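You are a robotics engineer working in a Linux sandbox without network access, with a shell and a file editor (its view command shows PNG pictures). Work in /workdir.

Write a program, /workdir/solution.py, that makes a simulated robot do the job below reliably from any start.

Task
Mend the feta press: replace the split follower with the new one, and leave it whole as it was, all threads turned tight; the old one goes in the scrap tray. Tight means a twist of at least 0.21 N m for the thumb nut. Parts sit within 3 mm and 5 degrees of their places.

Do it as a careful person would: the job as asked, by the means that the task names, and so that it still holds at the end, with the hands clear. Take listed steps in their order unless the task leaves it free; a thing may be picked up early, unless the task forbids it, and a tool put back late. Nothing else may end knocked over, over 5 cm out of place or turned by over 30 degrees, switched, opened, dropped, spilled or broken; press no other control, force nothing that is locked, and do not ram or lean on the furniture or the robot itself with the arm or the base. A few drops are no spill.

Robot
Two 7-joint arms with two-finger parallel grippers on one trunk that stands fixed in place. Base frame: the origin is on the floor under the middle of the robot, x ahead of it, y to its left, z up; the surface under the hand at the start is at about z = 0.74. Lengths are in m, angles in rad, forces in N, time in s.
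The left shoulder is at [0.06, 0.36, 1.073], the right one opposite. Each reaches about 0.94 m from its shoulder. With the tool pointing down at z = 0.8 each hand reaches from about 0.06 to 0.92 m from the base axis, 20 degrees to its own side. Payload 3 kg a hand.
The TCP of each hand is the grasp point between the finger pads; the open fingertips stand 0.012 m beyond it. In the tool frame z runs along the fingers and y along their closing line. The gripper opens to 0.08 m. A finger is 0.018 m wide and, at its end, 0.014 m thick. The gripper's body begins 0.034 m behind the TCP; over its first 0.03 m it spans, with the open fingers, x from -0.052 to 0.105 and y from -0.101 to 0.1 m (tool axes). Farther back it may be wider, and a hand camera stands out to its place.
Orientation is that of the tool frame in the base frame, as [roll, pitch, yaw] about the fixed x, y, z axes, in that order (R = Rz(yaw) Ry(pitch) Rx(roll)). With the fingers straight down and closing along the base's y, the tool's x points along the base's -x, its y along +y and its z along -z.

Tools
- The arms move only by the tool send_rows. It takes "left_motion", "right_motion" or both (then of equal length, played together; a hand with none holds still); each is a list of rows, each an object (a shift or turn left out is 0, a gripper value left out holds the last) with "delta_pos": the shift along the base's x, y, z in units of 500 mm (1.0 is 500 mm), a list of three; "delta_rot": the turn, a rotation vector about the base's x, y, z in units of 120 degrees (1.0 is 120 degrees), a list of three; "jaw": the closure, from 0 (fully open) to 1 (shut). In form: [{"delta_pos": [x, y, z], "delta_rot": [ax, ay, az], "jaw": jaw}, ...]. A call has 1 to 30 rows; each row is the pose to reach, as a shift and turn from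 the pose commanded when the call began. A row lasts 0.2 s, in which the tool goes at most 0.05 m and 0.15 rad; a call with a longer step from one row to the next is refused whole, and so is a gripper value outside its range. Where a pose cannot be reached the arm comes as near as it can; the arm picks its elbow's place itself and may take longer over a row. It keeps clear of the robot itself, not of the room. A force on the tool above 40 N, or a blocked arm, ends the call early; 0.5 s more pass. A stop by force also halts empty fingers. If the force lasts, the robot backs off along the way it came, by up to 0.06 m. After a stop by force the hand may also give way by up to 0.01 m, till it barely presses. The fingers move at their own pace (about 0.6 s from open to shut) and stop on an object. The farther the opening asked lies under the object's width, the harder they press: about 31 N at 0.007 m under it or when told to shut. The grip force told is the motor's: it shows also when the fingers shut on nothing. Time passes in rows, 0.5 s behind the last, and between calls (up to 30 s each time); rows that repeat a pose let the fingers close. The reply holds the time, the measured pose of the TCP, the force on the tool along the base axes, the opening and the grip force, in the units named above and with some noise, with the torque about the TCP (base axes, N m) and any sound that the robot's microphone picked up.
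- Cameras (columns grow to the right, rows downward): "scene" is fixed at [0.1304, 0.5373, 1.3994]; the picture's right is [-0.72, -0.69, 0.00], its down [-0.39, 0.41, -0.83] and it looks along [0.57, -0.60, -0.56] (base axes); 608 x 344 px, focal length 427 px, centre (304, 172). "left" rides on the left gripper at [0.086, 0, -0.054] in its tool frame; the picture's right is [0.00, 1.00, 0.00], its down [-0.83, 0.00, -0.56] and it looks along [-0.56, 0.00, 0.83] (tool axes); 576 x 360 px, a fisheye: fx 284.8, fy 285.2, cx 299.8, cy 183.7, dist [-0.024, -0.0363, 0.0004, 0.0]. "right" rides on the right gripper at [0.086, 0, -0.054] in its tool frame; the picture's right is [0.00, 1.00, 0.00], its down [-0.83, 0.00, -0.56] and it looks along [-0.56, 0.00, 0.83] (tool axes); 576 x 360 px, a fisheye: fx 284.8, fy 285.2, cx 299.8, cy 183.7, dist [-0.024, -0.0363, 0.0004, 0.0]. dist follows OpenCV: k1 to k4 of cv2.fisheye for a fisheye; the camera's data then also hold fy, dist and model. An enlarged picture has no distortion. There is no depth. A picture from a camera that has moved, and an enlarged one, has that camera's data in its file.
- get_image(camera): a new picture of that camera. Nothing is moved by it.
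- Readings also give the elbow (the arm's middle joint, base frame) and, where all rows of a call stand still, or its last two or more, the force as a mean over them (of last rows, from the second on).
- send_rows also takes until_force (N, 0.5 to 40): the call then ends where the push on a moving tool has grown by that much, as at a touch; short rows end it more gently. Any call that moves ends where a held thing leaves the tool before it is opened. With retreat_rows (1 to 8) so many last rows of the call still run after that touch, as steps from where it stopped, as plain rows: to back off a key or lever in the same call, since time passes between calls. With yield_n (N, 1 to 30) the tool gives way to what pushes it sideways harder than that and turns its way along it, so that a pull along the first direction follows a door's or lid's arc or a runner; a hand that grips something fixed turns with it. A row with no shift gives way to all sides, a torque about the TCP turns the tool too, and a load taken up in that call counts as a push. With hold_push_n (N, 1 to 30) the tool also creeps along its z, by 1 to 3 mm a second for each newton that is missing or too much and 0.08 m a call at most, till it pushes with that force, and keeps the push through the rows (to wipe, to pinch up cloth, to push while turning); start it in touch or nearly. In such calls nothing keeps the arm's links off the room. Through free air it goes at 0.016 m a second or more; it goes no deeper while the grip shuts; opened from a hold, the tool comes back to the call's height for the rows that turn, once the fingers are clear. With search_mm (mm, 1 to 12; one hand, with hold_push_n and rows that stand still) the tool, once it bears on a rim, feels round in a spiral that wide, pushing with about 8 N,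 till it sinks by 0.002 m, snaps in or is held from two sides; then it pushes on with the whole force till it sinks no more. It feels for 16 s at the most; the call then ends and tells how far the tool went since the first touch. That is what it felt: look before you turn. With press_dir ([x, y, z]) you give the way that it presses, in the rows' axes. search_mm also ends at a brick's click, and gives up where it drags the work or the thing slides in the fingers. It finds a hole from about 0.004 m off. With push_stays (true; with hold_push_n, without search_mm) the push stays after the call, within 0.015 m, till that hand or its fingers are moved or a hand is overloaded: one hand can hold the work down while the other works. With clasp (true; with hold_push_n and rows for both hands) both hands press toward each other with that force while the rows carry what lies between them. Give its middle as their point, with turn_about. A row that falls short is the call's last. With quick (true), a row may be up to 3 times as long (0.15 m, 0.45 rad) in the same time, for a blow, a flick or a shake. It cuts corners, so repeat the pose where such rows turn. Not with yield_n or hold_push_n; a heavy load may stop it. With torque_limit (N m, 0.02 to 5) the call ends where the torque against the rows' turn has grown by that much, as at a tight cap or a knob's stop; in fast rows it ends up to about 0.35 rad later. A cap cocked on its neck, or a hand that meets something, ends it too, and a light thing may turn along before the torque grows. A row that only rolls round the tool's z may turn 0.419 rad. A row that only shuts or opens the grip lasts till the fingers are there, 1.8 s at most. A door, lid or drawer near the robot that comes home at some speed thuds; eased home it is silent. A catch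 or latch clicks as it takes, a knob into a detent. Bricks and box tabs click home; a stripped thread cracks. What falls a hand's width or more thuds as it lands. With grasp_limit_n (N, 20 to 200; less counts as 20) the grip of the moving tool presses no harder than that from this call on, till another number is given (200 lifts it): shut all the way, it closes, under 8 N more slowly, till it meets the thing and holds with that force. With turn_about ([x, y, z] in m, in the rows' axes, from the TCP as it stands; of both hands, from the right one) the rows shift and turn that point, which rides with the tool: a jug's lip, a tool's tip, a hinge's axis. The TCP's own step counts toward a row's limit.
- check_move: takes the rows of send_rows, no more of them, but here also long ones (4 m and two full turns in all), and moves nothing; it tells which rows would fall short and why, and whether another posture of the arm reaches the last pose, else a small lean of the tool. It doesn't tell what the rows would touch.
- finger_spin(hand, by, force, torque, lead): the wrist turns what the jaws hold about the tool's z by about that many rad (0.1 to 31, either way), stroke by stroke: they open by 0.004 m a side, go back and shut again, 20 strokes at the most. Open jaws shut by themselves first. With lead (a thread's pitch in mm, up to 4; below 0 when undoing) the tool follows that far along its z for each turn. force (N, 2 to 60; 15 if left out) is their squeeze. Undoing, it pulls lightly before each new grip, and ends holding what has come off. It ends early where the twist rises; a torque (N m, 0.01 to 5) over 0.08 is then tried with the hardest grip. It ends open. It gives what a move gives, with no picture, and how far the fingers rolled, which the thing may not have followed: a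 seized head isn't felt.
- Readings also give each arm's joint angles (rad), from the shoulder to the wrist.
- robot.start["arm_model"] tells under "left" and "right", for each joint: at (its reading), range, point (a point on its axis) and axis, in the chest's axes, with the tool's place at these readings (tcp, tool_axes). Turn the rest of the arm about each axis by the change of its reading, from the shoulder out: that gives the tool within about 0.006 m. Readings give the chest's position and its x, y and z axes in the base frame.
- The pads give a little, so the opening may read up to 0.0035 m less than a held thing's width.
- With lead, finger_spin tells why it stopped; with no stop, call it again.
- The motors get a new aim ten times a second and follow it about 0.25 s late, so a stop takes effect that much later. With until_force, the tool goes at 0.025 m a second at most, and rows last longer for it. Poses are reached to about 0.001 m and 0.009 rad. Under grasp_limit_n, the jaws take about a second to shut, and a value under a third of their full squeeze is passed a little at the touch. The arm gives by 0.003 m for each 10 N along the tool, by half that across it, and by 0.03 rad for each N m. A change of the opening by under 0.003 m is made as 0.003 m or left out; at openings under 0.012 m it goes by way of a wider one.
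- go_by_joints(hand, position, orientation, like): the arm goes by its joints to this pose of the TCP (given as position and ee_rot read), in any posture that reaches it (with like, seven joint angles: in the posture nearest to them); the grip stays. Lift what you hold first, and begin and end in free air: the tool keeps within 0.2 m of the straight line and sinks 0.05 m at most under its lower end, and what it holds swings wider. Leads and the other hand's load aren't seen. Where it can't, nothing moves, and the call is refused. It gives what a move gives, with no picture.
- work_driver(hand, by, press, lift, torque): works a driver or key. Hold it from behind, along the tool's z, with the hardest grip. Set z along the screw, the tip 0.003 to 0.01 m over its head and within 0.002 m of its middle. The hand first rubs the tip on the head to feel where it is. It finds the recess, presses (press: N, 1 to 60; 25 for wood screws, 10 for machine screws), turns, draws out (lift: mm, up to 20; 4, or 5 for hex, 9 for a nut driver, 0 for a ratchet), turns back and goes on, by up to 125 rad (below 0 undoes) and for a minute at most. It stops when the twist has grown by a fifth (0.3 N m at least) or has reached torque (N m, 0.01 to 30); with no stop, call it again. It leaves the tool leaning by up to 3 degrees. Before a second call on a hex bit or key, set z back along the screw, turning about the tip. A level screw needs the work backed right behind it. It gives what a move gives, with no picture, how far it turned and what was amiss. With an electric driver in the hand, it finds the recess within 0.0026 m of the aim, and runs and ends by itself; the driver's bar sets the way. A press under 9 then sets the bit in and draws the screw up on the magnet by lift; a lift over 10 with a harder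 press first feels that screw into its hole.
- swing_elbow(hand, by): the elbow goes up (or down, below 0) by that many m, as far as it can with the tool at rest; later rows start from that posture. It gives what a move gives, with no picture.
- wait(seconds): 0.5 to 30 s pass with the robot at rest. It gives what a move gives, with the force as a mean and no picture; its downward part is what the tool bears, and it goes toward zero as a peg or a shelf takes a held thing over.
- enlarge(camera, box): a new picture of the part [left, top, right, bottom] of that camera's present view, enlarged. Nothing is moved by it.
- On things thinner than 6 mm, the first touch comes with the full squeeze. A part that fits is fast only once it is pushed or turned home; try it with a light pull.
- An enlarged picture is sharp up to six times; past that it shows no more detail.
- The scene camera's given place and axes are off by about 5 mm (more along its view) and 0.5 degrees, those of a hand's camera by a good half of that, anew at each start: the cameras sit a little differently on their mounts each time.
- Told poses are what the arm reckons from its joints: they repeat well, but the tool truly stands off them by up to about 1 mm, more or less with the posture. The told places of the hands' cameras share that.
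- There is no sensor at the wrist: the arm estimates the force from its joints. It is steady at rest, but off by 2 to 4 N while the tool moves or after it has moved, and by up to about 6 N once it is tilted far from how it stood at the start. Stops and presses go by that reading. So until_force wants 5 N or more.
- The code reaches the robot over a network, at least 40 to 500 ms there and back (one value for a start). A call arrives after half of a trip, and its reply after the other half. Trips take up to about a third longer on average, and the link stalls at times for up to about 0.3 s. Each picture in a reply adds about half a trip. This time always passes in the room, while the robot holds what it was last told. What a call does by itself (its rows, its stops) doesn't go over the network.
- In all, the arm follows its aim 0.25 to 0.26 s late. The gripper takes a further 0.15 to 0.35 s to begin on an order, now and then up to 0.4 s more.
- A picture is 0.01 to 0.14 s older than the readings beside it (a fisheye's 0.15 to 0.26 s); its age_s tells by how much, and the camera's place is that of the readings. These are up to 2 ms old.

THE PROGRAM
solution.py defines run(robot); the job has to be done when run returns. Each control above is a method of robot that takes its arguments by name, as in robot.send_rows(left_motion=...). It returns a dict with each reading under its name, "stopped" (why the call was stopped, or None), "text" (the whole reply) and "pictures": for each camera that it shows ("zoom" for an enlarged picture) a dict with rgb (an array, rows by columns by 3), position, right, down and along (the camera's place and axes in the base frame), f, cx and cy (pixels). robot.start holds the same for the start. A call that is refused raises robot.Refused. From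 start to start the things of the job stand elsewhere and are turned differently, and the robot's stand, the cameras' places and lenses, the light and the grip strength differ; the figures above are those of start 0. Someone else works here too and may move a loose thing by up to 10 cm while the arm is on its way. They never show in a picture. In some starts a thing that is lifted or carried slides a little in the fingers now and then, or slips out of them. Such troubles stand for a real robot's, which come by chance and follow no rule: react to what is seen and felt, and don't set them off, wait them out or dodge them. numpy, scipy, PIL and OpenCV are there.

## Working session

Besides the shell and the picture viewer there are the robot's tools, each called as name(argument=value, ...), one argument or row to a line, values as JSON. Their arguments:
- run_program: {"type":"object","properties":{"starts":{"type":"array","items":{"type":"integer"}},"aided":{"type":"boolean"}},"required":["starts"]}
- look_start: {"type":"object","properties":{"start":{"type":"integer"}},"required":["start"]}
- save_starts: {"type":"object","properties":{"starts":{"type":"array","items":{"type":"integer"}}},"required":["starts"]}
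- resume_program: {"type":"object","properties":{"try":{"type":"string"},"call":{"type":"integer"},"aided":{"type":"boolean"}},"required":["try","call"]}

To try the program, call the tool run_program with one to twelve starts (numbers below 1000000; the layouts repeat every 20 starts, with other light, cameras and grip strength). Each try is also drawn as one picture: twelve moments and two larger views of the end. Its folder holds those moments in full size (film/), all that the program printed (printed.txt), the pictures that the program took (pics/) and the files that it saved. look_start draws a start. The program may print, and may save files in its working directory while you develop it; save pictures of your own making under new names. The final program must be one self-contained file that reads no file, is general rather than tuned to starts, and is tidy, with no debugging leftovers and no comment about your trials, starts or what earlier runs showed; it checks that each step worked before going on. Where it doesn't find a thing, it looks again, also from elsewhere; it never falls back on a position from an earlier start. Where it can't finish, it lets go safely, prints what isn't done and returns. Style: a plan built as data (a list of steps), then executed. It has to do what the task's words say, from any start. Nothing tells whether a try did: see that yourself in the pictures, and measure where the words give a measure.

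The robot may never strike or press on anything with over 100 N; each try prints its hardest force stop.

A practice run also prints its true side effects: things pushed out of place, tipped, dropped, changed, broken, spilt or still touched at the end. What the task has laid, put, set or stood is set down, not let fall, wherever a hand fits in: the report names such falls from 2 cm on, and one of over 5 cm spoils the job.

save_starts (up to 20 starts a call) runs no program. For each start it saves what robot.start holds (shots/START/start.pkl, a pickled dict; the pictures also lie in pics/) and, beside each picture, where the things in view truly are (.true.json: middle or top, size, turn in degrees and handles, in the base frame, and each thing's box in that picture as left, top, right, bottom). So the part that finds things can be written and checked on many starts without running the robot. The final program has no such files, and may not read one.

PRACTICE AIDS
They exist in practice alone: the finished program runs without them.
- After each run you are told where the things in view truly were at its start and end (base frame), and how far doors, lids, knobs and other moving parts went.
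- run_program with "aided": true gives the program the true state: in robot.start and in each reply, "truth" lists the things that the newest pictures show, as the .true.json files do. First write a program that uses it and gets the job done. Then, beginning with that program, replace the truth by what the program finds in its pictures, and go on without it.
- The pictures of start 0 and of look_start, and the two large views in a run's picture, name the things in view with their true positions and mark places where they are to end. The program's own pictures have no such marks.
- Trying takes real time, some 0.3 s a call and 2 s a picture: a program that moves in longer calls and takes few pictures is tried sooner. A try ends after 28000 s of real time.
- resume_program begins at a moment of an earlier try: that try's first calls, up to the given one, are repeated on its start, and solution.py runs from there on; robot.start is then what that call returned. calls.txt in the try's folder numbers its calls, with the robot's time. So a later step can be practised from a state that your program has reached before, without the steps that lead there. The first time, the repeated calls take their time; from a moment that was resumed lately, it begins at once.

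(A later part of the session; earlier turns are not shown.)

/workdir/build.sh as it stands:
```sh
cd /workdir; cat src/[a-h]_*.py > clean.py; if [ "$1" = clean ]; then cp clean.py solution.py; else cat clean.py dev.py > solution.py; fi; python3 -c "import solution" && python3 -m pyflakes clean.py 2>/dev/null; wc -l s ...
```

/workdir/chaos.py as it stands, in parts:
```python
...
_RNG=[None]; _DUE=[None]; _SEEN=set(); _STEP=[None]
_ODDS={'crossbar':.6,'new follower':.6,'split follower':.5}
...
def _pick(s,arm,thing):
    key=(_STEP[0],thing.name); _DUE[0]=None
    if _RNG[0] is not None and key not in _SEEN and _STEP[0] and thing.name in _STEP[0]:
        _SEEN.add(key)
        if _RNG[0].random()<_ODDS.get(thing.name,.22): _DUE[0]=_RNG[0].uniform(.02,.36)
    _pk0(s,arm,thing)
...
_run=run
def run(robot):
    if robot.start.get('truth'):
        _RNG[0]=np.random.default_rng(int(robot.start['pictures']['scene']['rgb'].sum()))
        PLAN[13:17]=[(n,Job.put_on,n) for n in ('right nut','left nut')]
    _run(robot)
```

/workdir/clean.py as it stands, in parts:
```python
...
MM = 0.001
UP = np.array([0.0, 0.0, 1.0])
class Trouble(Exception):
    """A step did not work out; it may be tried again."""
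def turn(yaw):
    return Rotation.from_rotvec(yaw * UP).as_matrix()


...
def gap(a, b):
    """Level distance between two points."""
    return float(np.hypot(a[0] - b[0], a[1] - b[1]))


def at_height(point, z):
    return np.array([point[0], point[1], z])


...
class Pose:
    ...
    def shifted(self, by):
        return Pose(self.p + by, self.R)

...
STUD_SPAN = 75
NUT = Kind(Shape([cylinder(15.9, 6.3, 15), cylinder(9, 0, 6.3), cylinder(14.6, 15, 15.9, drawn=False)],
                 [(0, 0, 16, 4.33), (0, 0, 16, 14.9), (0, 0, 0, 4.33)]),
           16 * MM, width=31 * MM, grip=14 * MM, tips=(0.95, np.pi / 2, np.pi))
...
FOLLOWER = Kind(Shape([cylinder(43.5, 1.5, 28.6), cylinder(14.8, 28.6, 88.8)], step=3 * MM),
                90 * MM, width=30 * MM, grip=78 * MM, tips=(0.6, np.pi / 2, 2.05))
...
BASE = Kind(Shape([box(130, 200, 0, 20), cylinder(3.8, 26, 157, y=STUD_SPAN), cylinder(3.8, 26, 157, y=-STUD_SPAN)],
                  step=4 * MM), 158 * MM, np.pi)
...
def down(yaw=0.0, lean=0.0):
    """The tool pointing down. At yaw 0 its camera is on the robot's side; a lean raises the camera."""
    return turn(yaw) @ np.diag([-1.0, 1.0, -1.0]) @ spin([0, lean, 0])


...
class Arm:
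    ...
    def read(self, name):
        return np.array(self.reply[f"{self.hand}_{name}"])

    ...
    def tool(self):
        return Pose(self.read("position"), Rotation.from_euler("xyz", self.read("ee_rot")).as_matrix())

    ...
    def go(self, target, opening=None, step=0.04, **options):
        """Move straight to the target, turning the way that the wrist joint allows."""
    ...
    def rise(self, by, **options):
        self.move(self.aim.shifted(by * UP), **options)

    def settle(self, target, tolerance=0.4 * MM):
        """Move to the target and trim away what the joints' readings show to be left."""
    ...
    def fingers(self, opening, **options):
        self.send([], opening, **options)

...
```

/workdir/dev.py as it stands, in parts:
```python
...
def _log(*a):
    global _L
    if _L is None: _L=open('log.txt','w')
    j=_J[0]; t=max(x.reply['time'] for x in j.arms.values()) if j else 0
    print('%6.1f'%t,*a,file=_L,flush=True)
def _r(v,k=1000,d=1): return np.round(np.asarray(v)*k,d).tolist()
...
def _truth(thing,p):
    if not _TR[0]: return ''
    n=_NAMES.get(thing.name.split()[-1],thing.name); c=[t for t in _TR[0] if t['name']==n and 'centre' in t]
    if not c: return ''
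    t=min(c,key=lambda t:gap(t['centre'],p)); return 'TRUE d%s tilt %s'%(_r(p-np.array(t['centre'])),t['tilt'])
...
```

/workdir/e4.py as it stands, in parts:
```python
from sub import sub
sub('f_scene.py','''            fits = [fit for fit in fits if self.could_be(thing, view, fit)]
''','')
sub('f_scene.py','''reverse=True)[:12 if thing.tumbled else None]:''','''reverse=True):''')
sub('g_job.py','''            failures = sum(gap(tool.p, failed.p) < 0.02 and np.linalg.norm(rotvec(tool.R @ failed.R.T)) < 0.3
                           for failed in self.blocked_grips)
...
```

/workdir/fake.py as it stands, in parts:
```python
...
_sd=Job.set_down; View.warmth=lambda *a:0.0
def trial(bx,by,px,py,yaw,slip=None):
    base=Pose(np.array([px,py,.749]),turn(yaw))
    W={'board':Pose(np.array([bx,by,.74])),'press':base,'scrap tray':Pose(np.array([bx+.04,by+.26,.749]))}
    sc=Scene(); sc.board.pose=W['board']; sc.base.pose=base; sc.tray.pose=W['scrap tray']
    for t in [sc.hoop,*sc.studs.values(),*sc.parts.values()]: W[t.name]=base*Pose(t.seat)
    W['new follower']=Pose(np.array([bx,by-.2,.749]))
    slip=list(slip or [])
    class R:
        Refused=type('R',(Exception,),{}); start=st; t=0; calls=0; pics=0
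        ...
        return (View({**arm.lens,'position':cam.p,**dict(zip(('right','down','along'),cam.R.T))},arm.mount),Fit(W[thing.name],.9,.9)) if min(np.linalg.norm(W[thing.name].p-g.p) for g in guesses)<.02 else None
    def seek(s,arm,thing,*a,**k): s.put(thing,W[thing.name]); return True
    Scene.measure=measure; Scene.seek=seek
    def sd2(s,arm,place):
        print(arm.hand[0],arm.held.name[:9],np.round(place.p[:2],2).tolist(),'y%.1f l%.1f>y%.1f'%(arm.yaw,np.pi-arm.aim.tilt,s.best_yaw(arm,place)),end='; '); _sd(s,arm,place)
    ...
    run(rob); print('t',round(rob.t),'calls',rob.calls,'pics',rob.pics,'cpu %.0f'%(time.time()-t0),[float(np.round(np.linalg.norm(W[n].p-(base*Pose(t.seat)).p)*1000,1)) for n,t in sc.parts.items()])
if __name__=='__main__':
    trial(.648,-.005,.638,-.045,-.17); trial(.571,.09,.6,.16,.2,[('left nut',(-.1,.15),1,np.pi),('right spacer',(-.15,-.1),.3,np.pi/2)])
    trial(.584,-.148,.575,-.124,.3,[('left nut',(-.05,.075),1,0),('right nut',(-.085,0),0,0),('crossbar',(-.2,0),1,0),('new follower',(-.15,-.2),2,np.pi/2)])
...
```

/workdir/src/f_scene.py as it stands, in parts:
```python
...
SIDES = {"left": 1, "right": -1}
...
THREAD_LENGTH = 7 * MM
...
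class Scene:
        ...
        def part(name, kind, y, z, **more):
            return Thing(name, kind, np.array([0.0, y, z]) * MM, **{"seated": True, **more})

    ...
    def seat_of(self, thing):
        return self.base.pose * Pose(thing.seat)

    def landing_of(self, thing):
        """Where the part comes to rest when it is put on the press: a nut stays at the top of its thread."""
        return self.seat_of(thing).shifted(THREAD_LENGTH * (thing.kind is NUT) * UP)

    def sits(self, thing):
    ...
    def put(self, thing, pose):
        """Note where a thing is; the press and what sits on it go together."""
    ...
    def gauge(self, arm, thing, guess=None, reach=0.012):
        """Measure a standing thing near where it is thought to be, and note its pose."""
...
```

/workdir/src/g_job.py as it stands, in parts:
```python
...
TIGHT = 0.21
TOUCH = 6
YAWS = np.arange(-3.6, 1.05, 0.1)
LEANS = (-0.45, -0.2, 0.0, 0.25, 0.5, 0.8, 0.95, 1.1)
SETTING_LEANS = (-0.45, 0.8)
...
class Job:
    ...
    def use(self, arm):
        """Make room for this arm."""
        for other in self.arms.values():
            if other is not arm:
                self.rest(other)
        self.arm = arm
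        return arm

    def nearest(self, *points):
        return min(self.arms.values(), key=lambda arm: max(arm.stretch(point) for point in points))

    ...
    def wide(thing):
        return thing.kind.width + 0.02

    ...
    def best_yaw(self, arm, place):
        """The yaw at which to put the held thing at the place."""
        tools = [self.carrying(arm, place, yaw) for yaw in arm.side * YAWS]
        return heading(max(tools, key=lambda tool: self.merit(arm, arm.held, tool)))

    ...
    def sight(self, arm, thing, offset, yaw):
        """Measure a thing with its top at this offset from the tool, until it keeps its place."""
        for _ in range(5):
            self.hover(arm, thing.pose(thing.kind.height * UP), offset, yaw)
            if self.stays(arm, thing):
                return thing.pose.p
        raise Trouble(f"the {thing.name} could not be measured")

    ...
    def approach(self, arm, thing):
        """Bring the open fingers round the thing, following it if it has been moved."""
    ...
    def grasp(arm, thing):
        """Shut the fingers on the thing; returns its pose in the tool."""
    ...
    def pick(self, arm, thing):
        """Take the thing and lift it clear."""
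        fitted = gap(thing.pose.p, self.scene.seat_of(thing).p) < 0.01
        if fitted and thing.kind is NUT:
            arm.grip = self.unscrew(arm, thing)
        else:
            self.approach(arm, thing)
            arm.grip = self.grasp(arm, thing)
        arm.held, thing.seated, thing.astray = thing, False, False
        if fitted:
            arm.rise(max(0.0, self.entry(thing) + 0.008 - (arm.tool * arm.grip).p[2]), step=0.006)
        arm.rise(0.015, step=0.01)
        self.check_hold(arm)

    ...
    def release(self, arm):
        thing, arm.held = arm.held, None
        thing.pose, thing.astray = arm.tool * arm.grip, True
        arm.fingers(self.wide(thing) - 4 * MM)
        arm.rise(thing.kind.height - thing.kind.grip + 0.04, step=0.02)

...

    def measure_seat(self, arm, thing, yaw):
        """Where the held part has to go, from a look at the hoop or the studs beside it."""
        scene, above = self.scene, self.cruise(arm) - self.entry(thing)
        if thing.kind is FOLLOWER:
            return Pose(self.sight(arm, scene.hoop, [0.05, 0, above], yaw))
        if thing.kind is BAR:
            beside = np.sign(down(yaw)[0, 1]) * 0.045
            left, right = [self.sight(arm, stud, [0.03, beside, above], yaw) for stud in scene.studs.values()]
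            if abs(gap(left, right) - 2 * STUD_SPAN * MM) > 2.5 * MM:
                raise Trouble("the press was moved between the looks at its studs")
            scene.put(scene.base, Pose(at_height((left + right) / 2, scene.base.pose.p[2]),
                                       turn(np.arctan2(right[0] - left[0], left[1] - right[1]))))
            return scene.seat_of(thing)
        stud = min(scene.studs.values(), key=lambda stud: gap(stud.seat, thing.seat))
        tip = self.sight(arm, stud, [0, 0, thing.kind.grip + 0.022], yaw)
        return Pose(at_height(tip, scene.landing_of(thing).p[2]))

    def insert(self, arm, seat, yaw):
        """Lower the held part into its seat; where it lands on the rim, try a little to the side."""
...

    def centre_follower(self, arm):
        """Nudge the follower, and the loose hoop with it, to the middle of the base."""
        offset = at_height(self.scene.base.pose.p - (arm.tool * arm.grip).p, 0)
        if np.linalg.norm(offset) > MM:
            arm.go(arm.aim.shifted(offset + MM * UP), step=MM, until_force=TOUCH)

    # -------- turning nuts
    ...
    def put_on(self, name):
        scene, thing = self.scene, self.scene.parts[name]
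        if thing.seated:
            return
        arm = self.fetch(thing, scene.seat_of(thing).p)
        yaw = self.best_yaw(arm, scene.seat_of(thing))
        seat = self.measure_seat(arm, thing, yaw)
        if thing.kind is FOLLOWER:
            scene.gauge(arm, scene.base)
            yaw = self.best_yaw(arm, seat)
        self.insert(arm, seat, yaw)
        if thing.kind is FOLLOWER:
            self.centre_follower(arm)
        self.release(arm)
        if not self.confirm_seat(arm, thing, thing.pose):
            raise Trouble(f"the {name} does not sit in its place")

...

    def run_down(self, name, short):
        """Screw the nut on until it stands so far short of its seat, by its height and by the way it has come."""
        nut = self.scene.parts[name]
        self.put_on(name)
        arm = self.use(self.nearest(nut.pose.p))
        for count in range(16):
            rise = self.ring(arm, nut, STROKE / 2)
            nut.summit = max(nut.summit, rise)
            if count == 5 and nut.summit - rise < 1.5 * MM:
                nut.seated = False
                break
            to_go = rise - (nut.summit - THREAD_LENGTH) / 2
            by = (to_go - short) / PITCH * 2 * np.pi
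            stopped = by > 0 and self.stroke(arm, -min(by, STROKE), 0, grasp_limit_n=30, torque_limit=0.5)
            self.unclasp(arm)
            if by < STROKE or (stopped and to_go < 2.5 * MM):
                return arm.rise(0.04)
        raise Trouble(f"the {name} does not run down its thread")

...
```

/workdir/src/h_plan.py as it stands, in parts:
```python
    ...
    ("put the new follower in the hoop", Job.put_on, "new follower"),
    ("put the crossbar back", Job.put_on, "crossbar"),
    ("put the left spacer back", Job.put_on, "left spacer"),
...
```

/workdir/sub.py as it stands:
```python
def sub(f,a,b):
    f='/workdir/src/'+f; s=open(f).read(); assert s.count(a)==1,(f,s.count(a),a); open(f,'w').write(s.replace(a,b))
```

```bash
cd /workdir && cat > e5.py <<'EOF'
from sub import sub
sub('g_job.py','''    def measure_seat(self, arm, thing, yaw):
''','''    def measure_base(self, arm, offsets, yaw):
        """Fix the press's pose by its two studs, each seen at its offset from the tool."""
        scene = self.scene
        left, right = [self.sight(arm, stud, offset, yaw) for stud, offset in zip(scene.studs.values(), offsets)]
        if abs(gap(left, right) - 2 * STUD_SPAN * MM) > 2.5 * MM:
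            raise Trouble("the press was moved between the looks at its studs")
        scene.put(scene.base, Pose(at_height((left + right) / 2, scene.base.pose.p[2]),
                                   turn(np.arctan2(right[0] - left[0], left[1] - right[1]))))

    def measure_seat(self, arm, thing, yaw):
''')
sub('g_job.py','''            beside = np.sign(down(yaw)[0, 1]) * 0.045
            left, right = [self.sight(arm, stud, [0.03, beside, above], yaw) for stud in scene.studs.values()]
            if abs(gap(left, right) - 2 * STUD_SPAN * MM) > 2.5 * MM:
                raise Trouble("the press was moved between the looks at its studs")
            scene.put(scene.base, Pose(at_height((left + right) / 2, scene.base.pose.p[2]),
                                       turn(np.arctan2(right[0] - left[0], left[1] - right[1]))))
''','''            self.measure_base(arm, [[0.03, np.sign(down(yaw)[0, 1]) * 0.045, above]] * 2, yaw)
''')
sub('g_job.py','''    def centre_follower(self, arm):
        """Nudge the follower, and the loose hoop with it, to the middle of the base."""
        offset = at_height(self.scene.base.pose.p - (arm.tool * arm.grip).p, 0)
        if np.linalg.norm(offset) > MM:
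            arm.go(arm.aim.shifted(offset + MM * UP), step=MM, until_force=TOUCH)
''','''    def nudge(self, arm, follower, miss, hoop_miss):
        """Slide the follower back by its miss, by way of the point at which it draws the hoop back by the hoop's."""
        self.approach(arm, follower)
        middle, grip = follower.pose.p - miss, self.grasp(arm, follower)
        centred = arm.tool.shifted(at_height(middle - (arm.tool * grip).p, 0))
        arm.go(centred, step=2 * MM, until_force=10)
        arm.settle(centred.shifted(-HOOP_PLAY * hoop_miss / max(MM, np.linalg.norm(hoop_miss))))
        arm.settle(centred)
        arm.fingers(self.wide(follower))
        arm.rise(0.04, step=0.02)
''')
sub('g_job.py','''        seat = self.measure_seat(arm, thing, yaw)
        if thing.kind is FOLLOWER:
            scene.gauge(arm, scene.base)
            yaw = self.best_yaw(arm, seat)
        self.insert(arm, seat, yaw)
        if thing.kind is FOLLOWER:
            self.centre_follower(arm)
        self.release(arm)
''','''        self.insert(arm, self.measure_seat(arm, thing, yaw), yaw)
        self.release(arm)
''')
sub('g_job.py','''    def run_down(self, name, short):
''','''    def centre(self, name):
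        """See from above that the follower and the loose hoop stand midway between the studs, or bring them there."""
        scene, follower = self.scene, self.scene.parts[name]
        self.put_on(name)
        arm = self.use(self.nearest(follower.pose.p))
        for allowed in (1.2, 1.4, 1.8, 2.2, 2.6):
            offsets = [[0.03, side * STUD_SPAN * MM, 0.08] for side in SIDES.values()]
            self.measure_base(arm, offsets, scene.base.pose.yaw)
            if not (scene.gauge(arm, scene.hoop, reach=0.025) and scene.gauge(arm, follower, scene.hoop.pose)):
                follower.seated, follower.astray = False, True
                raise Trouble(f"the {name} is not seen in the hoop")
            misses = [at_height(part.pose.p - scene.base.pose.p, 0) for part in (follower, scene.hoop)]
            if np.linalg.norm(misses, axis=1).max() < allowed * MM:
                return
            self.nudge(arm, follower, *misses)
        raise Trouble(f"the {name} does not stay in the middle of the base")

    def run_down(self, name, short):
''')
sub('g_job.py','''TOUCH = 6
''','''TOUCH = 6
HOOP_PLAY = 1.1 * MM
''')
sub('g_job.py','''        fitted = gap(thing.pose.p, self.scene.seat_of(thing).p) < 0.01''','''        fitted = gap(thing.pose.p, self.scene.landing_of(thing).p) < 0.01''')
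sub('f_scene.py','''        """Where the part comes to rest when it is put on the press: a nut stays at the top of its thread."""
        return self.seat_of(thing).shifted(THREAD_LENGTH * (thing.kind is NUT) * UP)
''','''        """Where the part comes to rest on the press: a follower in the hoop, a nut at the top of its thread."""
        if thing.kind is FOLLOWER:
            return self.hoop.pose
        return self.seat_of(thing).shifted(THREAD_LENGTH * (thing.kind is NUT) * UP)
''')
sub('h_plan.py','''    ("put the crossbar back"''','''    ("centre the follower and the hoop on the base", Job.centre, "new follower"),
    ("put the crossbar back"''')
EOF
PYTHONPATH=. python3 e5.py && sh build.sh && grep -h 'GAUGE.*stud' runs/016*/log.txt | cut -c1-120 | head -50
```

```text
1592 solution.py
 714.4  GAUGE 126_r_left_stud OK 0.82/0.72 w0.01 [648.6, 30.3, 907.0] d [0.7, 1.0, 0.0] yaw -13.0 tilt 0.0  
 716.4  GAUGE 127_r_right_stud OK 0.78/0.63 w0.01 [614.2, -114.9, 907.0] d [0.1, 1.9, 0.0] yaw -13.0 tilt 0.0  
 754.1  GAUGE 133_l_left_stud OK 0.80/0.60 w0.04 [648.6, 30.9, 907.0] d [-0.1, 0.3, 0.0] yaw -13.3 tilt 0.0  
 787.5  GAUGE 139_r_right_stud OK 0.79/0.54 w0.01 [614.4, -115.6, 907.0] d [0.3, -0.2, 0.0] yaw -13.3 tilt 0.0  
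 818.5  GAUGE 145_r_right_stud OK 0.67/0.51 w0.01 [614.1, -115.6, 907.0] d [-0.3, -0.1, 0.0] yaw -13.3 tilt 0.0  
 920.8  GAUGE 162_l_left_stud OK 0.69/0.58 w0.04 [648.9, 30.8, 907.0] d [0.3, -0.1, 0.0] yaw -13.3 tilt 0.0  
 605.9  GAUGE 109_l_left_stud OK 0.76/0.56 w-0.01 [548.2, 210.0, 907.0] d [-0.4, 1.1, 0.0] yaw 1.1 tilt 0.0  
 607.8  GAUGE 110_l_right_stud OK 0.76/0.60 w-0.01 [551.4, 60.5, 907.0] d [-0.1, 1.6, 0.0] yaw 1.1 tilt 0.0  
 665.7  GAUGE 118_l_left_stud OK 0.88/0.77 w-0.01 [548.7, 210.3, 907.0] d [0.5, 0.1, 0.0] yaw 1.2 tilt 0.0  
 695.1  GAUGE 124_l_right_stud OK 0.86/0.71 w-0.01 [551.6, 60.6, 907.0] d [0.2, 0.3, 0.0] yaw 1.2 tilt 0.0  
 723.9  GAUGE 130_l_right_stud OK 0.83/0.71 w-0.01 [551.9, 60.4, 907.0] d [0.2, -0.2, 0.0] yaw 1.2 tilt 0.0  
 750.6  GAUGE 136_l_left_stud OK 0.80/0.69 w-0.01 [548.6, 210.4, 907.0] d [-0.1, 0.1, 0.0] yaw 1.2 tilt 0.0  
```

```bash
cd /workdir && python3 - <<'EOF'
s=open('chaos.py').read()
a=s.index("_ODDS="); b=s.index("_pk0=")
s=s[:a]+"""_OFF={'nut':(.5,.005,.09),'spacer':(.35,.032,.12),'crossbar':(.45,.048,.13),'follower':(.45,.055,.22)}
_ON={'nut':(.12,.05,.36),'spacer':(.12,.05,.36),'crossbar':(.3,.05,.36),'follower':(.35,.05,.36)}
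"""+s[b:]
s=s.replace("""        if _RNG[0].random()<_ODDS.get(thing.name,.22): _DUE[0]=_RNG[0].uniform(.02,.36)""",
"""        odds,lo,hi=(_OFF if thing.seated else _ON)[thing.name.split()[-1]]
        if _RNG[0].random()<odds: _DUE[0]=_RNG[0].uniform(lo,hi)""")
a=s.index("def run(robot):")
s=s[:a]+'''_fi=Job.find; _LOST=[0]
def _find(s,arm,thing):
    if _LOST[0]>1: raise Trouble('given up')
    try: return _fi(s,arm,thing)
    except Trouble as e:
        _LOST[0]+='not found' in str(e); raise
Job.find=_find
def run(robot):
    if robot.start.get('truth'):
        _RNG[0]=np.random.default_rng(int(robot.start['pictures']['scene']['rgb'].sum()))
        if _RNG[0].random()<.15: _RNG[0]=None
    _run(robot)
'''
open('chaos.py','w').write(s)
d=open('dev.py').read()
if '_nu=' not in d:
    d+='''_mb=Job.measure_base
def _mb2(s,arm,*a):
    _mb(s,arm,*a); _log(' BASE',_r(s.scene.base.pose.p),'yaw %.1f'%np.degrees(s.scene.base.pose.yaw),_truth(s.scene.base,s.scene.base.pose.p))
Job.measure_base=_mb2
_nu=Job.nudge
def _nu2(s,arm,f,m,h):
    _log(' NUDGE',_r(m),_r(h)); print('nudge',_r(m[:2]),_r(h[:2])); _nu(s,arm,f,m,h)
Job.nudge=_nu2
'''
    open('dev.py','w').write(d)
f=open('fake.py').read()
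f=f.replace("""    def seek(s,arm,thing,*a,**k)""","""    W['hoop']=W['hoop'].shifted(np.array([hoopoff,0,0]))
    def seek(s,arm,thing,*a,**k)""").replace("slip=None):","slip=None,hoopoff=0.0):")
f=f.replace("""                        W[n]=P
""","""                        W[n]=P
                        if t.kind is FOLLOWER and P.p[2]<.8 and .0011<gap(P.p,W['hoop'].p)<.01:
                            e=at_height(P.p-W['hoop'].p,0); W['hoop']=W['hoop'].shifted(e*(1-.0011/np.linalg.norm(e))); print('hoop dragged',np.round((W['hoop'].p-base.p)*1000,1),end='')
""").replace("trial(.648,-.005,.638,-.045,-.17);","trial(.648,-.005,.638,-.045,-.17,None,.0009);")
f=f.replace("    def sd2(","""    _rel=Job.release
    def sd2(""")
open('fake.py','w').write(f)
EOF
sh build.sh; cat > f1.py <<'EOF'
from fake import *
import fake
_ce=Job.centre
trial(.648,-.005,.638,-.045,-.17,None,0.0028)
EOF
timeout 300 python3 f1.py 2>&1 | cut -c1-900
```

```text
1600 solution.py
l left nut [0.46, 0.2] y-0.1 l0.0>y0.0; r right nut [0.46, -0.28] y0.1 l0.0>y-0.0; r right spa [0.47, -0.2] y-0.0 l0.0>y-0.0; l left spac [0.47, 0.12] y0.0 l0.0>y0.0; r crossbar [0.46, -0.04] y1.4 l0.0>y1.6; hoop dragged [ 1.1  0.  20. ]l split fol [0.69, 0.26] y0.0 l0.0>y0.0; The press has its new follower and is tight again; the split one is in the scrap tray.
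t 1042 calls 478 pics 144 cpu 14 [304.6, 1.1, 0.0, 0.0, 0.0, 0.0, 0.0]
```

```bash
cd /workdir && cat > f1.py <<'EOF'
from fake import *
import fake,clean
_nu=Job.nudge
def nu(s,arm,f,m,h): print('nudge',np.round(m*1000,1),np.round(h*1000,1)); _nu(s,arm,f,m,h)
Job.nudge=nu
_po=Job.put_on
src=open('fake.py').read()
src=src.replace("    def sd2(","    _ms=Job.measure_seat\n    def ms(s,arm,thing,yaw):\n        if thing.kind is FOLLOWER: W['hoop']=W['hoop'].shifted(np.array([.0,.0028,0]))\n        return _ms(s,arm,thing,yaw)\n    Job.measure_seat=ms\n    def sd2(").split("if __name__")[0]
exec(src); trial(.648,-.005,.638,-.045,-.17)
EOF
timeout 300 python3 f1.py 2>&1 | cut -c1-1200; cat clean.py dev.py chaos.py > solution.py; python3 -c "import solution"; cp -r src src_v5
```

```text
l left nut [0.46, 0.2] y-0.1 l0.0>y0.0; r right nut [0.46, -0.28] y0.1 l0.0>y-0.0; r right spa [0.47, -0.2] y-0.0 l0.0>y-0.0; l left spac [0.47, 0.12] y0.0 l0.0>y0.0; r crossbar [0.46, -0.04] y1.4 l0.0>y1.6; l split fol [0.69, 0.26] y0.0 l0.0>y0.0; nudge [0.  2.8 0. ] [0.  2.8 0. ]
hoop dragged [ 0.   2.5 20. ]hoop dragged [ 0.   1.1 20. ]hoop dragged [ 0.  0. 20.]The press has its new follower and is tight again; the split one is in the scrap tray.
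t 1067 calls 491 pics 150 cpu 13 [304.6, 0.0, 0.0, 0.0, 0.0, 0.0, 0.0]
```

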